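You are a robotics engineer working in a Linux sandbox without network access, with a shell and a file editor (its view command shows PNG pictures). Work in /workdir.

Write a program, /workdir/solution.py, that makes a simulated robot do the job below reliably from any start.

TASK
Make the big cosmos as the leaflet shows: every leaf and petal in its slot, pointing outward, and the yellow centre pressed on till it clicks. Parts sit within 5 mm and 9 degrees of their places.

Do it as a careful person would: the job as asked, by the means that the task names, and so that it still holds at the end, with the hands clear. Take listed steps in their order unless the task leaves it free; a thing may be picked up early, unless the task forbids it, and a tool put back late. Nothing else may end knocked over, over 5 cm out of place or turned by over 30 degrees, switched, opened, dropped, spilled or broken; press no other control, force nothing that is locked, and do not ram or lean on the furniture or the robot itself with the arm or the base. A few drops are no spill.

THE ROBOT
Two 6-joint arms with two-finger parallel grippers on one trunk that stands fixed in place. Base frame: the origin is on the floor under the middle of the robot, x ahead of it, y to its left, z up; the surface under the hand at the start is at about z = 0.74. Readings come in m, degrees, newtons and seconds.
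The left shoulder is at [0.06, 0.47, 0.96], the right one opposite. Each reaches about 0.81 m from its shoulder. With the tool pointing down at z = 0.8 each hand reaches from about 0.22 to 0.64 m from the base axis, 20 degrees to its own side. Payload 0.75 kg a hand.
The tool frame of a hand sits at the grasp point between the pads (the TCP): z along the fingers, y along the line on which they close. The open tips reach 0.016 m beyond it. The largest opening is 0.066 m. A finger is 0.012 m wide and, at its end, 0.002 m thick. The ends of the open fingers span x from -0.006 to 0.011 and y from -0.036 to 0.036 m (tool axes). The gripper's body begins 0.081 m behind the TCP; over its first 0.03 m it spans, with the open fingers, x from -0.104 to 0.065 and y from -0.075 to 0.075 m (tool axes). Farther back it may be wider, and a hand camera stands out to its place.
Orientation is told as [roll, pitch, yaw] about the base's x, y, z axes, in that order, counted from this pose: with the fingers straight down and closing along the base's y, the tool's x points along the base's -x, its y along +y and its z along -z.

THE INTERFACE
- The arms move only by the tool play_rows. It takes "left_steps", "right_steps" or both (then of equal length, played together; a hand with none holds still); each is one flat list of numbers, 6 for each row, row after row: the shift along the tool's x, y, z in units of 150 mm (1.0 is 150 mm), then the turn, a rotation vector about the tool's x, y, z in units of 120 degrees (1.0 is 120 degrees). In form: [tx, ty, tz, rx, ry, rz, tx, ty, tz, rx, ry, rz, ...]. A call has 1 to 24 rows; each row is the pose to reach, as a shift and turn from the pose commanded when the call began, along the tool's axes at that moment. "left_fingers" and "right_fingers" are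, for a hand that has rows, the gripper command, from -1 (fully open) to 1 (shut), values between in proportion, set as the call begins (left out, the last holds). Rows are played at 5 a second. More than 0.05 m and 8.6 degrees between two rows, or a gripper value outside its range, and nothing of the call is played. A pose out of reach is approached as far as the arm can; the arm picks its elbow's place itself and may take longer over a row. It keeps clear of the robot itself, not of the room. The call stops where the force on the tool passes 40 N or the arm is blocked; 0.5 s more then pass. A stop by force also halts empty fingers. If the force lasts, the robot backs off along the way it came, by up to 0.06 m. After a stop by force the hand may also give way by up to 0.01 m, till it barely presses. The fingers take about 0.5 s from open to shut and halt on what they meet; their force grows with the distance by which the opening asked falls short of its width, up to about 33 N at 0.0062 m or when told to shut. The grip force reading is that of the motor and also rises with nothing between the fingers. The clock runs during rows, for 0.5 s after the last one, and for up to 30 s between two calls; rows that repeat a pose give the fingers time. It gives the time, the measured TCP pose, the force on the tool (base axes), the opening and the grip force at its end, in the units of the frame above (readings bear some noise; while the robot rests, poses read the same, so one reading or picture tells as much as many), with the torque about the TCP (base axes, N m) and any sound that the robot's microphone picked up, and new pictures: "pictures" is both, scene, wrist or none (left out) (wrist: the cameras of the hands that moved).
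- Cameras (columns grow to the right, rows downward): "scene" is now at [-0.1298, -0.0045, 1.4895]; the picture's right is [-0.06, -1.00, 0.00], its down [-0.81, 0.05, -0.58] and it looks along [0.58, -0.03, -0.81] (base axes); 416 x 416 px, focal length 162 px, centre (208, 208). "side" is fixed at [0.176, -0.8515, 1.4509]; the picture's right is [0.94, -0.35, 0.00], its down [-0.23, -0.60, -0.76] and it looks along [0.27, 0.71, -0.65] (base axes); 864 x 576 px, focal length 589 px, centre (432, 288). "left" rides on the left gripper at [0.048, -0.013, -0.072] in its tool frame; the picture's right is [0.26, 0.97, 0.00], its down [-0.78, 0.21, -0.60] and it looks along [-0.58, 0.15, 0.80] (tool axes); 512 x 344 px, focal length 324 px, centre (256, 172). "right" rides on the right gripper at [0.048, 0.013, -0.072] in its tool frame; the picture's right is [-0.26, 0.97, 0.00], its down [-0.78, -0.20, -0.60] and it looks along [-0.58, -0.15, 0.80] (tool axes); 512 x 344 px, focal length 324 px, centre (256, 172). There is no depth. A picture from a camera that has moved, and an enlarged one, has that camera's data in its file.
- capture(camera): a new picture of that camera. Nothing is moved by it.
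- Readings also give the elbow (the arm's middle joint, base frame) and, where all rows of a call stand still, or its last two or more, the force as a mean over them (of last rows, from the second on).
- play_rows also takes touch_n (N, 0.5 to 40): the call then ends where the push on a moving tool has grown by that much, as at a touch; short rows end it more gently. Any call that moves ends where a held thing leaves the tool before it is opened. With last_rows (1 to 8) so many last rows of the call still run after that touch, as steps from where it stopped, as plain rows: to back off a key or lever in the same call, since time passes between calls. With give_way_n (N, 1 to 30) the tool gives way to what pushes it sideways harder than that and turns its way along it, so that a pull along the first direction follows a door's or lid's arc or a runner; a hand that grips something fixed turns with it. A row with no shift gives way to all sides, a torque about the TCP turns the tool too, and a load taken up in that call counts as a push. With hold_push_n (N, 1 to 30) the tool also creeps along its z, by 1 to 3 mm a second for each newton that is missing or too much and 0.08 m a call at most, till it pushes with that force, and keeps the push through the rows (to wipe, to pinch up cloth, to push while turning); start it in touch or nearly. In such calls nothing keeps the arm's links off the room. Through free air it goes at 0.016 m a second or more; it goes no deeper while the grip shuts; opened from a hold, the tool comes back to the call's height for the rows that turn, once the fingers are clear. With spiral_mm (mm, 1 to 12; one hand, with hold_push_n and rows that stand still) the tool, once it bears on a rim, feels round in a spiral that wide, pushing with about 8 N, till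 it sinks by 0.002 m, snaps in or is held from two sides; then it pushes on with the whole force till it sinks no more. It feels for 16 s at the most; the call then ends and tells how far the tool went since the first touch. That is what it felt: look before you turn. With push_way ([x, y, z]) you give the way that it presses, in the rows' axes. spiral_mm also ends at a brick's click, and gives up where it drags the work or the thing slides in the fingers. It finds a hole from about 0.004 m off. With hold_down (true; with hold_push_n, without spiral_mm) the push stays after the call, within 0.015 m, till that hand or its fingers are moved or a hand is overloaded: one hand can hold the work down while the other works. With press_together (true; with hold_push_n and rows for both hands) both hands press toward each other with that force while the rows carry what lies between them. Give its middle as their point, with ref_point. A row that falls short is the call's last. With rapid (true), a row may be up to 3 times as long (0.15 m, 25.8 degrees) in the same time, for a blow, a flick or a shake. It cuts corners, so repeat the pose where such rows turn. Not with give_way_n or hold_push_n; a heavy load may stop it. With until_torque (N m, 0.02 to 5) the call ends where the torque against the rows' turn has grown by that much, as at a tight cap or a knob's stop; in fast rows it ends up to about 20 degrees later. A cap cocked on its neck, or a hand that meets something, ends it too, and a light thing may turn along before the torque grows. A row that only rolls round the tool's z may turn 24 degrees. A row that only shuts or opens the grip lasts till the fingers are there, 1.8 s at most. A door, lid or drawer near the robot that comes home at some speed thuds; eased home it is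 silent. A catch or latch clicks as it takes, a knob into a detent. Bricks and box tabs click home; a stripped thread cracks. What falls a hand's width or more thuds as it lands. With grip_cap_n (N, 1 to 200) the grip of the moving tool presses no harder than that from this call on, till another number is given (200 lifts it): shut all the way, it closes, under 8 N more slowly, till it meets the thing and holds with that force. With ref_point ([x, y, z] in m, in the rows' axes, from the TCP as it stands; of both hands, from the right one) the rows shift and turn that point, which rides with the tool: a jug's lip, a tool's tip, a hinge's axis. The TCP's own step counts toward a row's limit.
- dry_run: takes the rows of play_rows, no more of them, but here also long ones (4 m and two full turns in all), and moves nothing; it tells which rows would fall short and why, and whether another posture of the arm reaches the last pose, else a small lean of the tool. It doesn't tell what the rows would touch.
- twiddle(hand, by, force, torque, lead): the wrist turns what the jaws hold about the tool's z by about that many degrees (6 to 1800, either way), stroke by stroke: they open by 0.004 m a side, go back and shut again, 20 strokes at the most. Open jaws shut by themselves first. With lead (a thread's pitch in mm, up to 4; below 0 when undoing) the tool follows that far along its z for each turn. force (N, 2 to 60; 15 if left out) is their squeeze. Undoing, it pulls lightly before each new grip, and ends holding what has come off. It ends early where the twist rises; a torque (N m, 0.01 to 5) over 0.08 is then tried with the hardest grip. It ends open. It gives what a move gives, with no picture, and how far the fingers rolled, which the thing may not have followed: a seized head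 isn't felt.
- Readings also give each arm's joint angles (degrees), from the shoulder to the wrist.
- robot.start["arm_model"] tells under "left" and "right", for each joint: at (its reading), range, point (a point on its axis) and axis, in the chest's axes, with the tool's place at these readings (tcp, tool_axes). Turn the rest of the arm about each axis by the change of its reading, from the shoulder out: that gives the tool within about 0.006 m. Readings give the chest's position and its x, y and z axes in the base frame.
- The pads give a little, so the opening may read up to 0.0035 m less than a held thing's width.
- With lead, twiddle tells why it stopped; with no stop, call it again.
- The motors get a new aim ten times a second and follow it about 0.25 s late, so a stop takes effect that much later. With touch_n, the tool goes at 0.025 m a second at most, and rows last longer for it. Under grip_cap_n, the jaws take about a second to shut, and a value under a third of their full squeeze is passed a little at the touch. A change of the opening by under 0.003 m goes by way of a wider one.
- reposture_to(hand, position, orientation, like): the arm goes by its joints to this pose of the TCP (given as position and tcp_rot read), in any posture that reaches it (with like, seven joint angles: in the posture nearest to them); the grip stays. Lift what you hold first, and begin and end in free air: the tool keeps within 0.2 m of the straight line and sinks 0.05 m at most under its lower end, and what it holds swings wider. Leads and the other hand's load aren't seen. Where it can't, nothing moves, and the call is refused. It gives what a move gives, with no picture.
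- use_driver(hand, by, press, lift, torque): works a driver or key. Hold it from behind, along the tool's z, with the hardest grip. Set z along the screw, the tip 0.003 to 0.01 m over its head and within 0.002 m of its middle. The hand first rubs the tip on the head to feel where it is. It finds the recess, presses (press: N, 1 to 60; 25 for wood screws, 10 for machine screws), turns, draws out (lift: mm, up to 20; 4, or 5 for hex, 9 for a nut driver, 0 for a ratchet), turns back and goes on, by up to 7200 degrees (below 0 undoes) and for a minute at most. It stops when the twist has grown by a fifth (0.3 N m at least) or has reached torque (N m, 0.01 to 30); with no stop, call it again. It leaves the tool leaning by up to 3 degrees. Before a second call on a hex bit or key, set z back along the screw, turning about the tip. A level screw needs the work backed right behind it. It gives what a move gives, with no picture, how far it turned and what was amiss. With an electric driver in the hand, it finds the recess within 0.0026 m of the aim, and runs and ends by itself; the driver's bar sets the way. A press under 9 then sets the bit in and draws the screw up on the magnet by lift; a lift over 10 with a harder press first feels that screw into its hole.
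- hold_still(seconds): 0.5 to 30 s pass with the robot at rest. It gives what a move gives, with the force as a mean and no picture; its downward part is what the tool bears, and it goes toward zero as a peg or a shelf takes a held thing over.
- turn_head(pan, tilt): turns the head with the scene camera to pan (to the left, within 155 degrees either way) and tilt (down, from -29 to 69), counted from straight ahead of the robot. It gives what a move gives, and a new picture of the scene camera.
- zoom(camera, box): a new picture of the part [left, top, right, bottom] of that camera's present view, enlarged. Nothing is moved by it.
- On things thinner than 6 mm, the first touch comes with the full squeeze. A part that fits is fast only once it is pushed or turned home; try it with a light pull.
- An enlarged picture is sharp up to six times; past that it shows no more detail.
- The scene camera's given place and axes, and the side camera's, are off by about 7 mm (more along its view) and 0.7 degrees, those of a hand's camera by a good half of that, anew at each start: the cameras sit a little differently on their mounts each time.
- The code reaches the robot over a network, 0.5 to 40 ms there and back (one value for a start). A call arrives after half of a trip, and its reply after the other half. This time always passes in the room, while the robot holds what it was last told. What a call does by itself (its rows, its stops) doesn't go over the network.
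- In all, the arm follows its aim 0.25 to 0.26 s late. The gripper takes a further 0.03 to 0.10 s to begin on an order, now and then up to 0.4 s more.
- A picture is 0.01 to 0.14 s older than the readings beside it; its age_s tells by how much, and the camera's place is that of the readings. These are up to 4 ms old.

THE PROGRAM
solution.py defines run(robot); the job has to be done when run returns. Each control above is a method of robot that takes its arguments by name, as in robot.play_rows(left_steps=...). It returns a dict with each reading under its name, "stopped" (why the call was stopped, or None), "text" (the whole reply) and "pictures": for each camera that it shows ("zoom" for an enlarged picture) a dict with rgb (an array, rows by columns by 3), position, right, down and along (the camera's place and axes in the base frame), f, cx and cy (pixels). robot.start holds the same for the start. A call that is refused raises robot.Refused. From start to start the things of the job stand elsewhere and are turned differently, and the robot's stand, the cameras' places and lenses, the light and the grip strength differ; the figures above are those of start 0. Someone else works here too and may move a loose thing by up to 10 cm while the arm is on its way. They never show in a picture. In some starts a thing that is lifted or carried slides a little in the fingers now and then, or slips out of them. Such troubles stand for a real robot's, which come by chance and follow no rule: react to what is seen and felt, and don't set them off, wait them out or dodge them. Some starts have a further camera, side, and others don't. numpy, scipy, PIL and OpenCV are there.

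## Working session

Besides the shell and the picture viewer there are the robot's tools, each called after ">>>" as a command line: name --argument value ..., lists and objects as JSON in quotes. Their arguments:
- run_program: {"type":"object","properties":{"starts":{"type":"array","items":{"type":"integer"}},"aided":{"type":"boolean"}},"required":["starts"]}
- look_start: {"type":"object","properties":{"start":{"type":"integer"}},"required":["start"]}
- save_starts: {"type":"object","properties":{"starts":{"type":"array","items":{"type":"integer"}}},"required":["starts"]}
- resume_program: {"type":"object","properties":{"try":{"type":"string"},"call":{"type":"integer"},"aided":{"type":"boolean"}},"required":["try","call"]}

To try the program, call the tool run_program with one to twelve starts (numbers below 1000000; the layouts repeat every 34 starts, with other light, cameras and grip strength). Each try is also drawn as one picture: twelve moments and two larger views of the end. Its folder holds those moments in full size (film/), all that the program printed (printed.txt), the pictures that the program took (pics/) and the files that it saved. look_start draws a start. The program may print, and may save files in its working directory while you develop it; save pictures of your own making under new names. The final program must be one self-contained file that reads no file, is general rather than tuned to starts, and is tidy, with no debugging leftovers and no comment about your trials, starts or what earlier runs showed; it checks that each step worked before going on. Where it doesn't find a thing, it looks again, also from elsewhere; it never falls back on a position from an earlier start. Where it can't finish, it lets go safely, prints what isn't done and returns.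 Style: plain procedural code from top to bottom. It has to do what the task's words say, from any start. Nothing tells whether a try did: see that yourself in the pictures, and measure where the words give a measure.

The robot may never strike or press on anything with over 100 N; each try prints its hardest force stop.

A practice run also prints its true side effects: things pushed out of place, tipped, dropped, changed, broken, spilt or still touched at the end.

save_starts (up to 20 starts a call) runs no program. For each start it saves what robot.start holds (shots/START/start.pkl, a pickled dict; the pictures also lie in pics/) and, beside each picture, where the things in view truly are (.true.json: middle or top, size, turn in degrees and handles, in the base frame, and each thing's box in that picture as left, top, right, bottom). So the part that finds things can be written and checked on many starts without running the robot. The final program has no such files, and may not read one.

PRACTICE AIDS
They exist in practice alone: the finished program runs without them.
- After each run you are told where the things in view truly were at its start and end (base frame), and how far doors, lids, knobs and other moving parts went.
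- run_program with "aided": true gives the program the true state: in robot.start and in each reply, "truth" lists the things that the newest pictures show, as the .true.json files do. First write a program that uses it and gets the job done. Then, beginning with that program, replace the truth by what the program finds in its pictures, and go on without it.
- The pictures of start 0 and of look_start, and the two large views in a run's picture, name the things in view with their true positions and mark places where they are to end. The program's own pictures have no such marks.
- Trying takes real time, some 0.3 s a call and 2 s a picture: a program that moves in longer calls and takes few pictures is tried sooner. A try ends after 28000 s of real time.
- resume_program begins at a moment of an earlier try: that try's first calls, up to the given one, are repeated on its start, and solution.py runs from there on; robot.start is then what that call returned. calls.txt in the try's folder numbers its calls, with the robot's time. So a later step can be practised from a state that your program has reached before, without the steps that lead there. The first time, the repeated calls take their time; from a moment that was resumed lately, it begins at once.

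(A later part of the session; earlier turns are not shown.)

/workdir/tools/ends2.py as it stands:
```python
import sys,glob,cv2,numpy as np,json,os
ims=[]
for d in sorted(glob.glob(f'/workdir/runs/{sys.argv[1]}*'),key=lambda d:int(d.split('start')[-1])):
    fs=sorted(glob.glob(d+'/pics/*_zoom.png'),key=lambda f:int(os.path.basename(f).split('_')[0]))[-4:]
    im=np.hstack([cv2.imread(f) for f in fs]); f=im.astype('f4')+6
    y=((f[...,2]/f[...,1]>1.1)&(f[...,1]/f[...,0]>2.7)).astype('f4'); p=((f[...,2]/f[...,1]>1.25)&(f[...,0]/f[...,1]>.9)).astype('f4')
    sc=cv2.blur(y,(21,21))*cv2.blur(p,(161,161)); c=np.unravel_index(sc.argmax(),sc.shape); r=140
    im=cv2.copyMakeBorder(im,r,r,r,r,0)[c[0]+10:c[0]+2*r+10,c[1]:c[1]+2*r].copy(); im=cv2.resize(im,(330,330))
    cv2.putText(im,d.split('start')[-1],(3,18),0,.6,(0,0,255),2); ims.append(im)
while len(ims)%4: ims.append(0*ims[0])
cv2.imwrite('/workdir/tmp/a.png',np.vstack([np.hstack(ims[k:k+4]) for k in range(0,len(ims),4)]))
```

View /workdir/tmp/a.png

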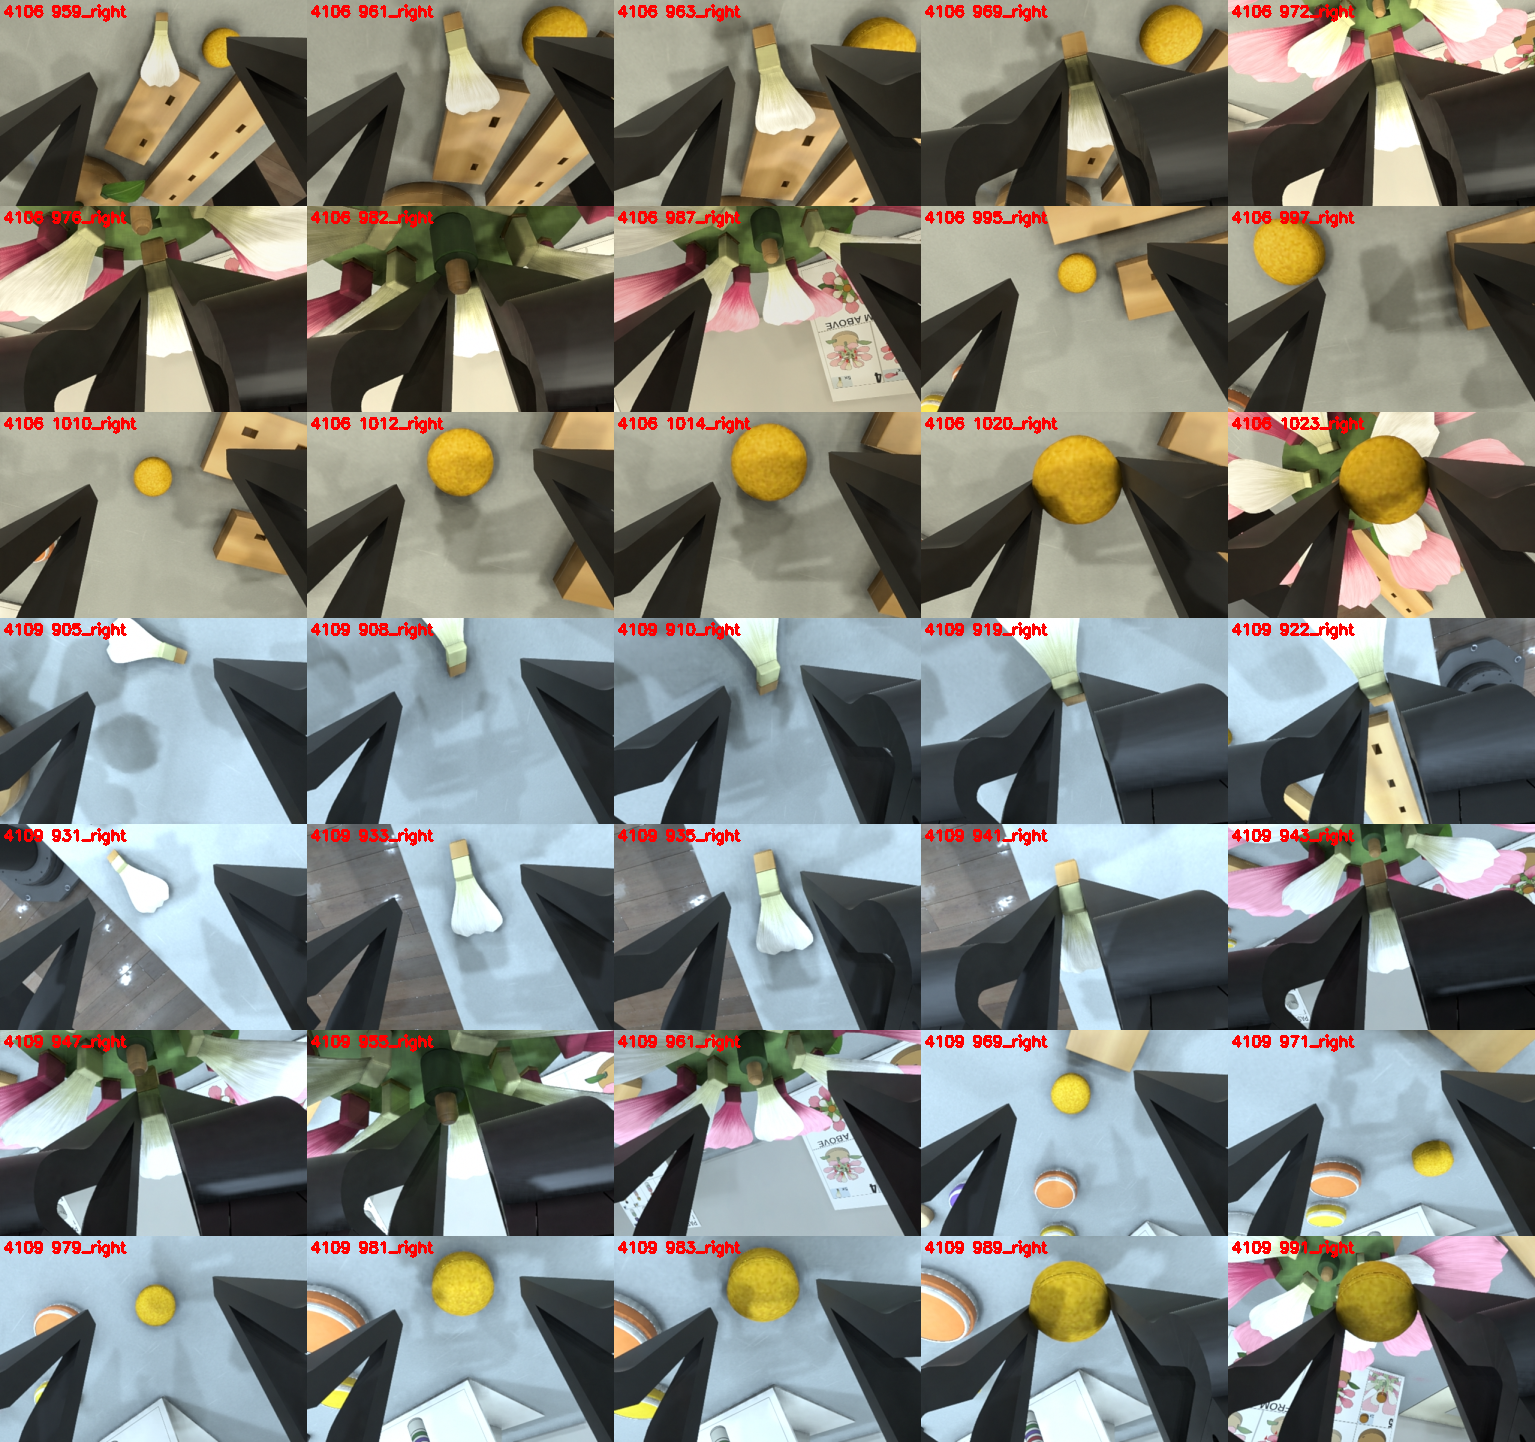

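>>> run_program --starts '[5102,5105,5107,5110,5112,5117,5119,5120,5123,5124,5127,5130]'

```text
start 5102: the program ran to its end; ended at 1511 s after 1067 calls; force stops 0; side effects: none; picture: runs/050_start5102/film.png
truly, at the start (base frame, m): flower stand middle [0.55, 0.044, 0.816], turned -150.0 degrees; large petal middle [0.354, 0.487, 0.752], turned -51.0 degrees; large petal middle [0.393, 0.356, 0.767], turned -2.0 degrees; large petal middle [0.39, 0.286, 0.767], turned -2.0 degrees; large petal middle [0.388, 0.216, 0.767], turned -2.0 degrees; large petal middle [0.492, 0.448, 0.742], turned 166.0 degrees; large petal middle [0.624, 0.376, 0.767], turned 0.0 degrees; large petal middle [0.624, 0.306, 0.767], turned 0.0 degrees; large petal middle [0.625, 0.236, 0.767], turned 0.0 degrees; small petal middle [0.348, 0.048, 0.742], turned -50.0 degrees; small petal middle [0.353, -0.179, 0.752], turned -48.0 degrees; small petal middle [0.486, -0.124, 0.742], turned -47.0 degrees; small petal middle [0.596, -0.386, 0.742], turned -5.0 degrees; small petal middle [0.395, -0.365, 0.752], turned 114.0 degrees; crepe leaf middle [0.526, -0.282, 0.752], turned 149.0 degrees; crepe leaf middle [0.631, -0.111, 0.742], turned 36.0 degrees
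truly, at the end (base frame, m): flower stand middle [0.473, 0.258, 0.816], turned 22.0 degrees; large petal middle [0.508, 0.339, 0.872], turned 67.0 degrees; large petal middle [0.392, 0.293, 0.872], turned 157.0 degrees; large petal middle [0.44, 0.34, 0.872], turned 112.0 degrees; large petal middle [0.554, 0.224, 0.872], turned -23.0 degrees; large petal middle [0.439, 0.177, 0.872], turned -113.0 degrees; large petal middle [0.506, 0.176, 0.872], turned -68.0 degrees; large petal middle [0.391, 0.225, 0.872], turned -158.0 degrees; large petal middle [0.555, 0.291, 0.872], turned 22.0 degrees; small petal middle [0.512, 0.291, 0.877], turned 40.0 degrees; small petal middle [0.461, 0.209, 0.877], turned -104.0 degrees; small petal middle [0.422, 0.254, 0.877], turned -176.0 degrees; small petal middle [0.516, 0.232, 0.877], turned -32.0 degrees; small petal middle [0.454, 0.305, 0.877], turned 112.0 degrees; crepe leaf middle [0.577, 0.262, 0.781], turned 2.0 degrees; crepe leaf middle [0.396, 0.188, 0.781], turned -138.0 degrees
something is in the left hand's way
something is in the left hand's way

start 5105: the program ran to its end; ended at 1343 s after 991 calls; force stops 0; side effects: none; picture: runs/050_start5105/film.png
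truly, at the start (base frame, m): flower stand middle [0.575, 0.113, 0.816], turned -24.0 degrees; large petal middle [0.377, 0.581, 0.752], turned -111.0 degrees; large petal middle [0.399, 0.45, 0.767], turned 1.0 degrees; large petal middle [0.347, 0.347, 0.752], turned 1.0 degrees; large petal middle [0.379, 0.239, 0.752], turned 106.0 degrees; large petal middle [0.663, 0.532, 0.742], turned 131.0 degrees; large petal middle [0.534, 0.47, 0.767], turned 0.0 degrees; large petal middle [0.534, 0.4, 0.767], turned 0.0 degrees; large petal middle [0.598, 0.284, 0.742], turned 2.0 degrees; small petal middle [0.35, 0.034, 0.745], turned 31.0 degrees; small petal middle [0.405, 0.133, 0.742], turned 1.0 degrees; small petal middle [0.392, -0.1, 0.772], turned 0.0 degrees; small petal middle [0.343, -0.289, 0.742], turned 176.0 degrees; small petal middle [0.69, -0.093, 0.742], turned -14.0 degrees; crepe leaf middle [0.46, -0.036, 0.742], turned -175.0 degrees; crepe leaf middle [0.514, -0.185, 0.77], turned 0.0 degrees
truly, at the end (base frame, m): flower stand middle [0.496, 0.018, 0.816], turned -75.0 degrees; large petal middle [0.519, -0.068, 0.872], turned -75.0 degrees; large petal middle [0.581, 0.04, 0.872], turned 15.0 degrees; large petal middle [0.41, -0.005, 0.872], turned -165.0 degrees; large petal middle [0.473, 0.103, 0.872], turned 105.0 degrees; large petal middle [0.452, -0.059, 0.872], turned -120.0 degrees; large petal middle [0.54, 0.094, 0.872], turned 60.0 degrees; large petal middle [0.419, 0.062, 0.872], turned 150.0 degrees; large petal middle [0.572, -0.026, 0.872], turned -30.0 degrees; small petal middle [0.545, 0.031, 0.877], turned 15.0 degrees; small petal middle [0.523, -0.025, 0.877], turned -57.0 degrees; small petal middle [0.463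, -0.021, 0.878], turned -129.0 degrees; small petal middle [0.497, 0.068, 0.878], turned 87.0 degrees; small petal middle [0.448, 0.036, 0.877], turned 159.0 degrees; crepe leaf middle [0.487, -0.086, 0.781], turned -95.0 degrees; crepe leaf middle [0.436, 0.103, 0.781], turned 125.0 degrees
the small part is not in the hand as it should be

start 5107: the program ran to its end; ended at 1052 s after 821 calls; force stops 0; side effects: none; picture: runs/050_start5107/film.png
truly, at the start (base frame, m): flower stand middle [0.569, -0.1, 0.816], turned 3.0 degrees; large petal middle [0.354, 0.43, 0.745], turned -155.0 degrees; large petal middle [0.404, 0.32, 0.767], turned 0.0 degrees; large petal middle [0.404, 0.25, 0.767], turned 0.0 degrees; large petal middle [0.404, 0.18, 0.767], turned 0.0 degrees; large petal middle [0.61, 0.45, 0.742], turned 77.0 degrees; large petal middle [0.534, 0.32, 0.767], turned 0.0 degrees; large petal middle [0.435, 0.07, 0.742], turned -77.0 degrees; large petal middle [0.552, 0.186, 0.752], turned 157.0 degrees; small petal middle [0.306, -0.337, 0.742], turned 100.0 degrees; small petal middle [0.343, -0.242, 0.752], turned -13.0 degrees; small petal middle [0.407, -0.078, 0.742], turned 176.0 degrees; small petal middle [0.392, -0.3, 0.772], turned 0.0 degrees; small petal middle [0.365, -0.467, 0.742], turned -149.0 degrees; crepe leaf middle [0.625, -0.257, 0.742], turned 110.0 degrees; crepe leaf middle [0.471, -0.377, 0.752], turned 89.0 degrees
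truly, at the end (base frame, m): flower stand middle [0.471, -0.026, 0.816], turned 142.0 degrees; large petal middle [0.401, 0.028, 0.872], turned 142.0 degrees; large petal middle [0.481, -0.113, 0.872], turned -83.0 degrees; large petal middle [0.383, -0.037, 0.872], turned -173.0 degrees; large petal middle [0.558, -0.014, 0.872], turned 7.0 degrees; large petal middle [0.525, 0.044, 0.872], turned 52.0 degrees; large petal middle [0.46, 0.062, 0.872], turned 97.0 degrees; large petal middle [0.541, -0.08, 0.872], turned -38.0 degrees; large petal middle [0.417, -0.096, 0.872], turned -128.0 degrees; small petal middle [0.423, -0.009, 0.877], turned 160.0 degrees; small petal middle [0.472, 0.025, 0.877], turned 88.0 degrees; small petal middle [0.44, -0.066, 0.877], turned -128.0 degrees; small petal middle [0.499, -0.068, 0.878], turned -56.0 degrees; small petal middle [0.519, -0.011, 0.877], turned 16.0 degrees; crepe leaf middle [0.415, 0.062, 0.781], turned 122.0 degrees; crepe leaf middle [0.57, -0.058, 0.781], turned -18.0 degrees

start 5110: the program ran to its end; ended at 1385 s after 1062 calls; force stops 0; side effects: none; picture: runs/050_start5110/film.png
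truly, at the start (base frame, m): flower stand middle [0.457, -0.105, 0.816], turned -87.0 degrees; large petal middle [0.347, 0.253, 0.767], turned -1.0 degrees; large petal middle [0.345, 0.183, 0.767], turned -1.0 degrees; large petal middle [0.325, 0.079, 0.752], turned -136.0 degrees; large petal middle [0.304, -0.123, 0.742], turned -123.0 degrees; large petal middle [0.601, 0.193, 0.742], turned -72.0 degrees; large petal middle [0.466, 0.252, 0.752], turned -159.0 degrees; large petal middle [0.484, 0.15, 0.767], turned 0.0 degrees; large petal middle [0.484, 0.08, 0.767], turned 0.0 degrees; small petal middle [0.587, -0.413, 0.742], turned -123.0 degrees; small petal middle [0.361, -0.236, 0.747], turned 131.0 degrees; small petal middle [0.364, -0.54, 0.742], turned -3.0 degrees; small petal middle [0.327, -0.334, 0.752], turned 16.0 degrees; small petal middle [0.355, -0.394, 0.752], turned -176.0 degrees; crepe leaf middle [0.466, -0.317, 0.746], turned 146.0 degrees; crepe leaf middle [0.609, -0.13, 0.742], turned -13.0 degrees
truly, at the end (base frame, m): flower stand middle [0.396, -0.075, 0.816], turned -166.0 degrees; large petal middle [0.416, -0.16, 0.872], turned -76.0 degrees; large petal middle [0.31, -0.095, 0.872], turned -166.0 degrees; large petal middle [0.482, -0.054, 0.872], turned 14.0 degrees; large petal middle [0.35, -0.15, 0.872], turned -121.0 degrees; large petal middle [0.32, -0.029, 0.872], turned 149.0 degrees; large petal middle [0.471, -0.12, 0.872], turned -31.0 degrees; large petal middle [0.374, 0.011, 0.872], turned 104.0 degrees; large petal middle [0.441, 0.001, 0.872], turned 59.0 degrees; small petal middle [0.446, -0.079, 0.877], turned -4.0 degrees; small petal middle [0.415, -0.028, 0.877], turned 68.0 degrees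; small petal middle [0.357, -0.042, 0.877], turned 140.0 degrees; small petal middle [0.352, -0.101, 0.877], turned -148.0 degrees; small petal middle [0.408, -0.124, 0.877], turned -76.0 degrees; crepe leaf middle [0.292, -0.063, 0.781], turned 174.0 degrees; crepe leaf middle [0.482, -0.017, 0.781], turned 34.0 degrees
the fingers missed the leaf part

start 5112: the program ran to its end; ended at 968 s after 744 calls; force stops 0; side effects: none; picture: runs/050_start5112/film.png
truly, at the start (base frame, m): flower stand middle [0.485, -0.011, 0.816], turned -174.0 degrees; large petal middle [0.354, 0.39, 0.767], turned 0.0 degrees; large petal middle [0.354, 0.32, 0.767], turned 0.0 degrees; large petal middle [0.354, 0.25, 0.767], turned 0.0 degrees; large petal middle [0.312, 0.144, 0.744], turned -22.0 degrees; large petal middle [0.57, 0.442, 0.742], turned -88.0 degrees; large petal middle [0.484, 0.32, 0.767], turned 0.0 degrees; large petal middle [0.484, 0.25, 0.767], turned 0.0 degrees; large petal middle [0.548, 0.163, 0.742], turned 7.0 degrees; small petal middle [0.32, -0.006, 0.742], turned 70.0 degrees; small petal middle [0.65, -0.044, 0.742], turned -2.0 degrees; small petal middle [0.363, -0.481, 0.742], turned 105.0 degrees; small petal middle [0.322, -0.121, 0.745], turned -141.0 degrees; small petal middle [0.556, -0.282, 0.742], turned -141.0 degrees; crepe leaf middle [0.451, -0.238, 0.77], turned 5.0 degrees; crepe leaf middle [0.457, -0.308, 0.77], turned 5.0 degrees
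truly, at the end (base frame, m): flower stand middle [0.332, -0.035, 0.816], turned -43.0 degrees; large petal middle [0.335, -0.124, 0.872], turned -88.0 degrees; large petal middle [0.396, -0.096, 0.872], turned -43.0 degrees; large petal middle [0.33, 0.053, 0.872], turned 92.0 degrees; large petal middle [0.244, -0.038, 0.872], turned -178.0 degrees; large petal middle [0.268, 0.025, 0.872], turned 137.0 degrees; large petal middle [0.393, 0.029, 0.872], turned 47.0 degrees; large petal middle [0.271, -0.099, 0.872], turned -133.0 degrees; large petal middle [0.421, -0.033, 0.872], turned 2.0 degrees; small petal middle [0.378, -0.057, 0.877], turned -25.0 degrees; small petal middle [0.282, -0.045, 0.877], turned -169.0 degrees; small petal middle [0.308, 0.009, 0.877], turned 119.0 degrees; small petal middle [0.326, -0.086, 0.877], turned -97.0 degrees; small petal middle [0.367, 0.002, 0.877], turned 47.0 degrees; crepe leaf middle [0.379, -0.128, 0.781], turned -63.0 degrees; crepe leaf middle [0.236, 0.006, 0.781], turned 157.0 degrees

start 5117: the program ran to its end; ended at 1323 s after 966 calls; force stops 0; side effects: none; picture: runs/050_start5117/film.png
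truly, at the start (base frame, m): flower stand middle [0.508, 0.097, 0.816], turned -3.0 degrees; large petal middle [0.318, 0.549, 0.742], turned 56.0 degrees; large petal middle [0.32, 0.384, 0.752], turned -49.0 degrees; large petal middle [0.327, 0.158, 0.742], turned -38.0 degrees; large petal middle [0.359, 0.268, 0.749], turned -176.0 degrees; large petal middle [0.486, 0.558, 0.742], turned -4.0 degrees; large petal middle [0.486, 0.398, 0.767], turned 1.0 degrees; large petal middle [0.593, 0.267, 0.742], turned -85.0 degrees; large petal middle [0.491, 0.252, 0.744], turned 70.0 degrees; small petal middle [0.391, -0.024, 0.742], turned 80.0 degrees; small petal middle [0.358, 0.068, 0.742], turned -178.0 degrees; small petal middle [0.684, -0.178, 0.742], turned -6.0 degrees; small petal middle [0.308, -0.074, 0.752], turned -44.0 degrees; small petal middle [0.416, -0.335, 0.742], turned 94.0 degrees; crepe leaf middle [0.483, -0.168, 0.752], turned 179.0 degrees; crepe leaf middle [0.587, -0.099, 0.742], turned -153.0 degrees
truly, at the end (base frame, m): flower stand middle [0.491, 0.116, 0.816], turned 171.0 degrees; large petal middle [0.404, 0.129, 0.872], turned 170.0 degrees; large petal middle [0.419, 0.064, 0.872], turned -144.0 degrees; large petal middle [0.477, 0.028, 0.872], turned -99.0 degrees; large petal middle [0.578, 0.101, 0.872], turned -9.0 degrees; large petal middle [0.505, 0.203, 0.872], turned 80.0 degrees; large petal middle [0.439, 0.187, 0.872], turned 126.0 degrees; large petal middle [0.542, 0.044, 0.872], turned -54.0 degrees; large petal middle [0.563, 0.167, 0.872], turned 36.0 degrees; small petal middle [0.441, 0.108, 0.877], turned -171.0 degrees; small petal middle [0.527, 0.151, 0.877], turned 45.0 degrees; small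 petal middle [0.468, 0.161, 0.877], turned 117.0 degrees; small petal middle [0.535, 0.091, 0.878], turned -27.0 degrees; small petal middle [0.482, 0.066, 0.877], turned -99.0 degrees; crepe leaf middle [0.593, 0.135, 0.781], turned 11.0 degrees; crepe leaf middle [0.4, 0.167, 0.781], turned 151.0 degrees
the fingers missed the large part
something is in the left hand's way
the left arm was stopped: stopped in row 12 (left hand): the held thing left the tool; the commanded pose is now the measured one

start 5119: the program ran to its end; ended at 1001 s after 771 calls; force stops 0; side effects: none; picture: runs/050_start5119/film.png
truly, at the start (base frame, m): flower stand middle [0.5, 0.045, 0.816], turned -84.0 degrees; large petal middle [0.356, 0.451, 0.767], turned -4.0 degrees; large petal middle [0.351, 0.381, 0.767], turned -4.0 degrees; large petal middle [0.346, 0.311, 0.767], turned -4.0 degrees; large petal middle [0.342, 0.241, 0.767], turned -4.0 degrees; large petal middle [0.467, 0.468, 0.752], turned -74.0 degrees; large petal middle [0.566, 0.205, 0.742], turned -78.0 degrees; large petal middle [0.587, 0.372, 0.742], turned 8.0 degrees; large petal middle [0.328, 0.134, 0.742], turned -145.0 degrees; small petal middle [0.307, 0.006, 0.742], turned 153.0 degrees; small petal middle [0.432, -0.106, 0.742], turned 67.0 degrees; small petal middle [0.345, -0.25, 0.752], turned -122.0 degrees; small petal middle [0.319, -0.405, 0.742], turned 142.0 degrees; small petal middle [0.336, -0.311, 0.772], turned 5.0 degrees; crepe leaf middle [0.558, -0.236, 0.742], turned -72.0 degrees; crepe leaf middle [0.443, -0.386, 0.752], turned 94.0 degrees
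truly, at the end (base frame, m): flower stand middle [0.377, 0.001, 0.816], turned -148.0 degrees; large petal middle [0.397, 0.088, 0.872], turned 77.0 degrees; large petal middle [0.291, 0.022, 0.872], turned 167.0 degrees; large petal middle [0.452, 0.048, 0.872], turned 32.0 degrees; large petal middle [0.463, -0.019, 0.872], turned -13.0 degrees; large petal middle [0.423, -0.074, 0.872], turned -58.0 degrees; large petal middle [0.33, 0.077, 0.872], turned 122.0 degrees; large petal middle [0.301, -0.045, 0.872], turned -148.0 degrees; large petal middle [0.356, -0.084, 0.872], turned -103.0 degrees; small petal middle [0.33, 0.021, 0.877], turned 158.0 degrees; small petal middle [0.403, -0.042, 0.877], turned -58.0 degrees; small petal middle [0.426, 0.014, 0.877], turned 14.0 degrees; small petal middle [0.344, -0.037, 0.877], turned -130.0 degrees; small petal middle [0.381, 0.052, 0.877], turned 86.0 degrees; crepe leaf middle [0.275, -0.02, 0.781], turned -168.0 degrees; crepe leaf middle [0.441, 0.083, 0.781], turned 52.0 degrees
something is in the left hand's way

start 5120: the program ran to its end; ended at 1144 s after 898 calls; force stops 0; side effects: none; picture: runs/050_start5120/film.png
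truly, at the start (base frame, m): flower stand middle [0.547, -0.034, 0.816], turned -88.0 degrees; large petal middle [0.368, 0.417, 0.742], turned 148.0 degrees; large petal middle [0.404, 0.27, 0.767], turned 0.0 degrees; large petal middle [0.392, -0.04, 0.742], turned -61.0 degrees; large petal middle [0.404, 0.13, 0.767], turned 0.0 degrees; large petal middle [0.568, 0.345, 0.767], turned -6.0 degrees; large petal middle [0.561, 0.276, 0.767], turned -6.0 degrees; large petal middle [0.555, 0.206, 0.767], turned -6.0 degrees; large petal middle [0.548, 0.136, 0.767], turned -6.0 degrees; small petal middle [0.466, -0.517, 0.742], turned -15.0 degrees; small petal middle [0.406, 0.056, 0.742], turned -8.0 degrees; small petal middle [0.534, -0.213, 0.742], turned 115.0 degrees; small petal middle [0.316, -0.174, 0.742], turned 90.0 degrees; small petal middle [0.392, -0.368, 0.752], turned 158.0 degrees; crepe leaf middle [0.619, -0.502, 0.742], turned -4.0 degrees; crepe leaf middle [0.685, -0.192, 0.742], turned -97.0 degrees
truly, at the end (base frame, m): flower stand middle [0.471, -0.078, 0.816], turned -140.0 degrees; large petal middle [0.559, -0.086, 0.872], turned -5.0 degrees; large petal middle [0.528, -0.146, 0.872], turned -50.0 degrees; large petal middle [0.403, -0.134, 0.872], turned -140.0 degrees; large petal middle [0.463, -0.166, 0.872], turned -95.0 degrees; large petal middle [0.54, -0.022, 0.872], turned 40.0 degrees; large petal middle [0.415, -0.01, 0.872], turned 130.0 degrees; large petal middle [0.48, 0.01, 0.872], turned 85.0 degrees; large petal middle [0.383, -0.07, 0.872], turned 175.0 degrees; small petal middle [0.519, -0.059, 0.877], turned 22.0 degrees; small petal middle [0.422, -0.066, 0.877], turned 166.0 degrees; small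 petal middle [0.468, -0.027, 0.877], turned 94.0 degrees; small petal middle [0.504, -0.117, 0.877], turned -50.0 degrees; small petal middle [0.444, -0.12, 0.878], turned -122.0 degrees; crepe leaf middle [0.373, -0.113, 0.781], turned -160.0 degrees; crepe leaf middle [0.524, 0.012, 0.781], turned 60.0 degrees
the stand is not where it was seen
the stand is not where it was seen

start 5123: the program ran to its end; ended at 1195 s after 904 calls; force stops 0; side effects: none; picture: runs/050_start5123/film.png
truly, at the start (base frame, m): flower stand middle [0.585, -0.012, 0.816], turned 6.0 degrees; large petal middle [0.41, 0.411, 0.752], turned -70.0 degrees; large petal middle [0.448, 0.313, 0.767], turned 6.0 degrees; large petal middle [0.419, 0.002, 0.742], turned 88.0 degrees; large petal middle [0.441, 0.179, 0.752], turned 150.0 degrees; large petal middle [0.614, 0.464, 0.742], turned 167.0 degrees; large petal middle [0.667, 0.297, 0.752], turned 146.0 degrees; large petal middle [0.606, 0.217, 0.767], turned -17.0 degrees; large petal middle [0.585, 0.15, 0.767], turned -17.0 degrees; small petal middle [0.672, -0.169, 0.742], turned -42.0 degrees; small petal middle [0.394, -0.213, 0.752], turned -49.0 degrees; small petal middle [0.43, -0.103, 0.752], turned -94.0 degrees; small petal middle [0.396, -0.322, 0.752], turned 32.0 degrees; small petal middle [0.484, -0.433, 0.742], turned 149.0 degrees; crepe leaf middle [0.567, -0.178, 0.742], turned 46.0 degrees; crepe leaf middle [0.509, -0.337, 0.752], turned 89.0 degrees
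truly, at the end (base frame, m): flower stand middle [0.558, -0.125, 0.816], turned -14.0 degrees; large petal middle [0.58, -0.04, 0.872], turned 76.0 degrees; large petal middle [0.482, -0.171, 0.872], turned -149.0 degrees; large petal middle [0.537, -0.211, 0.872], turned -104.0 degrees; large petal middle [0.473, -0.104, 0.872], turned 166.0 degrees; large petal middle [0.604, -0.201, 0.872], turned -59.0 degrees; large petal middle [0.634, -0.08, 0.872], turned 31.0 degrees; large petal middle [0.513, -0.05, 0.872], turned 121.0 degrees; large petal middle [0.644, -0.147, 0.872], turned -14.0 degrees; small petal middle [0.52, -0.158, 0.877], turned -140.0 degrees; small petal middle [0.57, -0.076, 0.877], turned 76.0 degrees; small petal middle [0.515, -0.099, 0.877], turned 148.0 degrees; small petal middle [0.577, -0.172, 0.877], turned -68.0 degrees; small petal middle [0.609, -0.122, 0.877], turned 4.0 degrees; crepe leaf middle [0.645, -0.183, 0.781], turned -34.0 degrees; crepe leaf middle [0.455, -0.136, 0.781], turned -174.0 degrees
the right wrist can't turn that far

start 5124: the program ran to its end; ended at 1316 s after 1040 calls; force stops 0; side effects: none; picture: runs/050_start5124/film.png
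truly, at the start (base frame, m): flower stand middle [0.567, 0.023, 0.816], turned -83.0 degrees; large petal middle [0.419, 0.449, 0.743], turned -1.0 degrees; large petal middle [0.454, 0.32, 0.767], turned 0.0 degrees; large petal middle [0.408, 0.079, 0.742], turned 151.0 degrees; large petal middle [0.428, 0.217, 0.752], turned 141.0 degrees; large petal middle [0.598, 0.371, 0.767], turned -3.0 degrees; large petal middle [0.595, 0.301, 0.767], turned -3.0 degrees; large petal middle [0.591, 0.231, 0.767], turned -3.0 degrees; large petal middle [0.588, 0.161, 0.767], turned -3.0 degrees; small petal middle [0.442, -0.15, 0.772], turned 0.0 degrees; small petal middle [0.404, -0.013, 0.742], turned 75.0 degrees; small petal middle [0.435, -0.473, 0.742], turned 51.0 degrees; small petal middle [0.375, -0.311, 0.745], turned 34.0 degrees; small petal middle [0.542, -0.442, 0.742], turned 90.0 degrees; crepe leaf middle [0.649, -0.309, 0.752], turned 124.0 degrees; crepe leaf middle [0.673, -0.159, 0.742], turned -75.0 degrees
truly, at the end (base frame, m): flower stand middle [0.502, 0.016, 0.816], turned 63.0 degrees; large petal middle [0.581, -0.024, 0.872], turned -27.0 degrees; large petal middle [0.529, -0.068, 0.872], turned -72.0 degrees; large petal middle [0.462, -0.063, 0.872], turned -117.0 degrees; large petal middle [0.474, 0.1, 0.872], turned 108.0 degrees; large petal middle [0.586, 0.044, 0.872], turned 18.0 degrees; large petal middle [0.541, 0.095, 0.872], turned 63.0 degrees; large petal middle [0.423, 0.055, 0.872], turned 153.0 degrees; large petal middle [0.418, -0.012, 0.872], turned -162.0 degrees; small petal middle [0.466, -0.02, 0.877], turned -135.0 degrees; small petal middle [0.525, -0.029, 0.877], turned -63.0 degrees; small petal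 middle [0.509, 0.066, 0.877], turned 81.0 degrees; small petal middle [0.552, 0.024, 0.877], turned 9.0 degrees; small petal middle [0.456, 0.039, 0.877], turned 153.0 degrees; crepe leaf middle [0.577, 0.087, 0.781], turned 43.0 degrees; crepe leaf middle [0.489, -0.088, 0.781], turned -97.0 degrees
something is in the left hand's way

start 5127: the program ran to its end; ended at 1256 s after 961 calls; force stops 0; side effects: none; picture: runs/050_start5127/film.png
truly, at the start (base frame, m): flower stand middle [0.515, 0.021, 0.816], turned 172.0 degrees; large petal middle [0.335, 0.564, 0.752], turned -109.0 degrees; large petal middle [0.342, 0.437, 0.767], turned 2.0 degrees; large petal middle [0.344, 0.367, 0.767], turned 2.0 degrees; large petal middle [0.355, 0.177, 0.742], turned 152.0 degrees; large petal middle [0.543, 0.542, 0.742], turned -95.0 degrees; large petal middle [0.484, 0.42, 0.767], turned 0.0 degrees; large petal middle [0.554, 0.313, 0.742], turned -135.0 degrees; large petal middle [0.563, 0.181, 0.742], turned -34.0 degrees; small petal middle [0.324, -0.33, 0.742], turned -170.0 degrees; small petal middle [0.332, -0.076, 0.772], turned 0.0 degrees; small petal middle [0.293, -0.193, 0.752], turned -35.0 degrees; small petal middle [0.665, -0.105, 0.742], turned -46.0 degrees; small petal middle [0.385, -0.035, 0.742], turned -73.0 degrees; crepe leaf middle [0.342, 0.073, 0.742], turned 15.0 degrees; crepe leaf middle [0.459, -0.354, 0.742], turned -48.0 degrees
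truly, at the end (base frame, m): flower stand middle [0.436, 0.037, 0.816], turned -51.0 degrees; large petal middle [0.447, 0.125, 0.872], turned 84.0 degrees; large petal middle [0.427, -0.051, 0.872], turned -96.0 degrees; large petal middle [0.368, -0.019, 0.872], turned -141.0 degrees; large petal middle [0.524, 0.027, 0.872], turned -6.0 degrees; large petal middle [0.505, 0.092, 0.872], turned 39.0 degrees; large petal middle [0.492, -0.032, 0.872], turned -51.0 degrees; large petal middle [0.381, 0.106, 0.872], turned 129.0 degrees; large petal middle [0.349, 0.047, 0.872], turned 174.0 degrees; small petal middle [0.476, 0.069, 0.877], turned 39.0 degrees; small petal middle [0.386, 0.035, 0.877], turned -177.0 degrees; small petal middle [0.419, 0.084, 0.877], turned 111.0 degrees; small petal middle [0.479, 0.009, 0.877], turned -33.0 degrees; small petal middle [0.423, -0.012, 0.877], turned -105.0 degrees; crepe leaf middle [0.348, 0.091, 0.781], turned 149.0 degrees; crepe leaf middle [0.47, -0.062, 0.781], turned -71.0 degrees
something is in the left hand's way
something is in the left hand's way

start 5130: the program ran to its end; ended at 1021 s after 817 calls; force stops 0; side effects: none; picture: runs/050_start5130/film.png
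truly, at the start (base frame, m): flower stand middle [0.532, 0.0, 0.816], turned -103.0 degrees; large petal middle [0.292, 0.457, 0.745], turned -107.0 degrees; large petal middle [0.353, 0.327, 0.767], turned 2.0 degrees; large petal middle [0.338, 0.083, 0.742], turned -92.0 degrees; large petal middle [0.359, 0.187, 0.767], turned 2.0 degrees; large petal middle [0.484, 0.39, 0.767], turned 0.0 degrees; large petal middle [0.484, 0.32, 0.767], turned 0.0 degrees; large petal middle [0.484, 0.25, 0.767], turned 0.0 degrees; large petal middle [0.602, 0.181, 0.742], turned -119.0 degrees; small petal middle [0.543, -0.37, 0.742], turned -64.0 degrees; small petal middle [0.295, -0.254, 0.752], turned 3.0 degrees; small petal middle [0.312, -0.356, 0.742], turned -55.0 degrees; small petal middle [0.448, -0.153, 0.742], turned -73.0 degrees; small petal middle [0.542, -0.219, 0.742], turned -132.0 degrees; crepe leaf middle [0.436, -0.35, 0.749], turned -176.0 degrees; crepe leaf middle [0.36, -0.444, 0.742], turned 154.0 degrees
truly, at the end (base frame, m): flower stand middle [0.337, -0.01, 0.816], turned 35.0 degrees; large petal middle [0.387, -0.082, 0.872], turned -55.0 degrees; large petal middle [0.321, -0.097, 0.872], turned -100.0 degrees; large petal middle [0.352, 0.077, 0.872], turned 80.0 degrees; large petal middle [0.286, 0.063, 0.872], turned 125.0 degrees; large petal middle [0.264, -0.06, 0.872], turned -145.0 degrees; large petal middle [0.409, 0.041, 0.872], turned 35.0 degrees; large petal middle [0.25, 0.006, 0.872], turned 170.0 degrees; large petal middle [0.424, -0.025, 0.872], turned -10.0 degrees; small petal middle [0.385, -0.026, 0.877], turned -19.0 degrees; small petal middle [0.368, 0.031, 0.877], turned 53.0 degrees; small petal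 middle [0.288, -0.025, 0.877], turned -163.0 degrees; small petal middle [0.336, -0.06, 0.877], turned -91.0 degrees; small petal middle [0.308, 0.032, 0.877], turned 125.0 degrees; crepe leaf middle [0.438, 0.016, 0.781], turned 15.0 degrees; crepe leaf middle [0.276, -0.094, 0.781], turned -125.0 degrees
```

```bash
cd /workdir; python tools/ends2.py 050; cmp solution.py final_049.py && cmp solution.py runs/050_start5130/solution.py && echo "solution.py is the tested build"; grep -nE "open\(|pickle|imwrite|imread|\.save|print\(|truth|start [0-9]|TODO|debug" solution.py; sed -n 1,25p solution.py
```

```text
solution.py is the tested build
2100:        print(trouble)
2138:            print(f"not done: {missing} of {len(filled)} {kind} parts are not in place")
"""Make the big cosmos: two leaves, eight large petals, five small ones, and the yellow centre.

The head camera finds the stand, the parts and the racks by fitting their shapes to the picture. A planner picks the
next part, arm and grip; where reach is short it hands a part on by way of the table or slides the stand. The hand
cameras guide each grip and each insertion, and check the result. After any trouble everything is looked at anew.
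Lengths are in metres and angles in radians, unless said otherwise.
"""
from types import SimpleNamespace as Record

import cv2
import numpy as np
from scipy import ndimage
from scipy.spatial.transform import Rotation

MM = 0.001
DEG = np.pi / 180
TABLE = 0.74
UP = np.array([0.0, 0.0, 1.0])
DOWN = np.diag([-1.0, 1.0, -1.0, 1.0])
RANDOM = np.random.default_rng(0)


class Trouble(Exception):
    """A step did not go as planned."""
```

View /workdir/tmp/a.png

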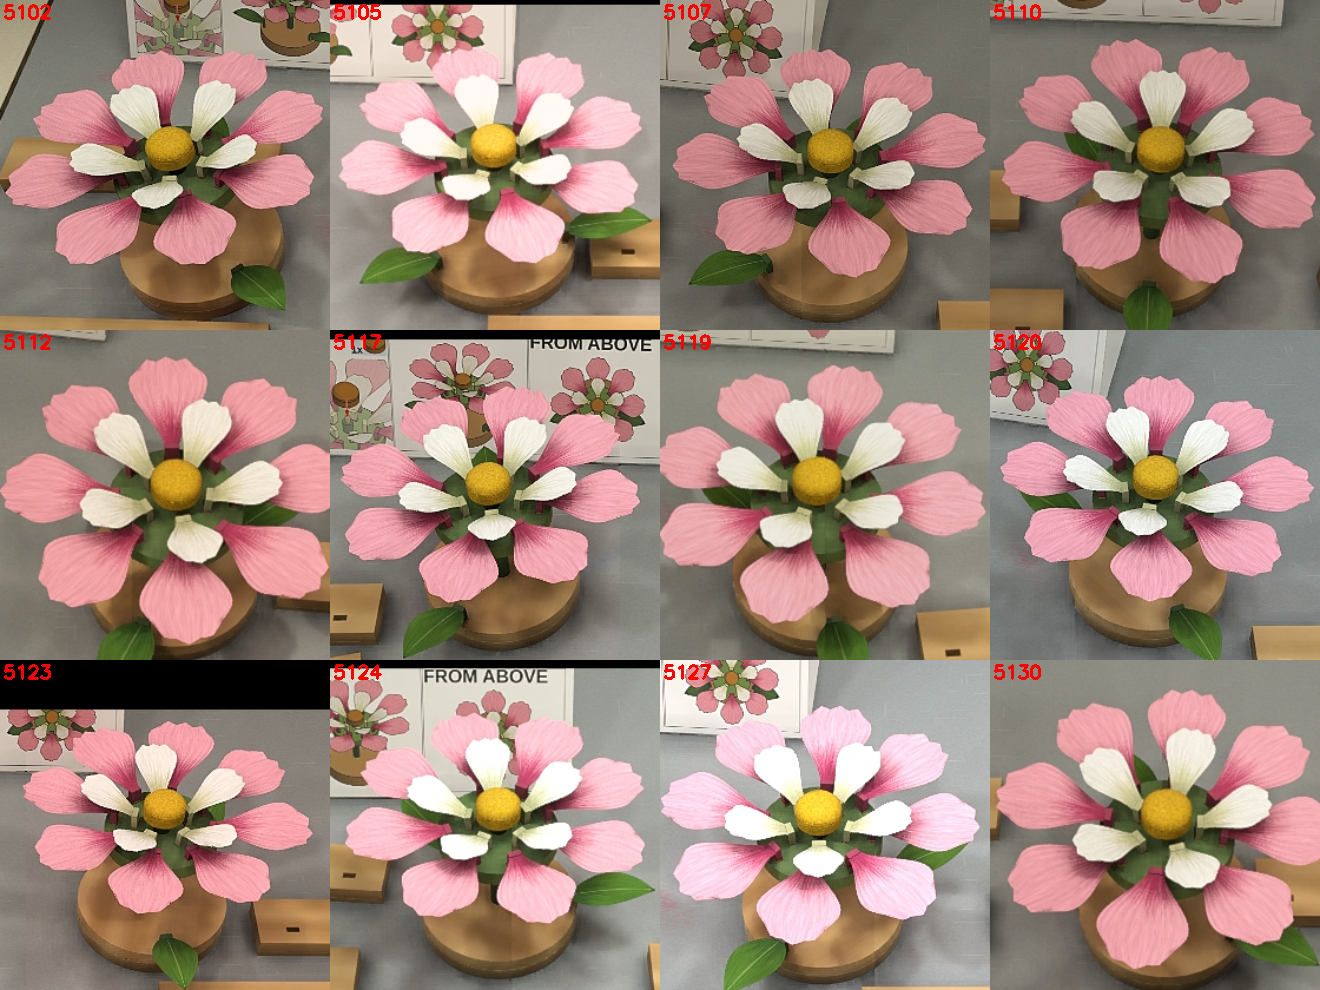

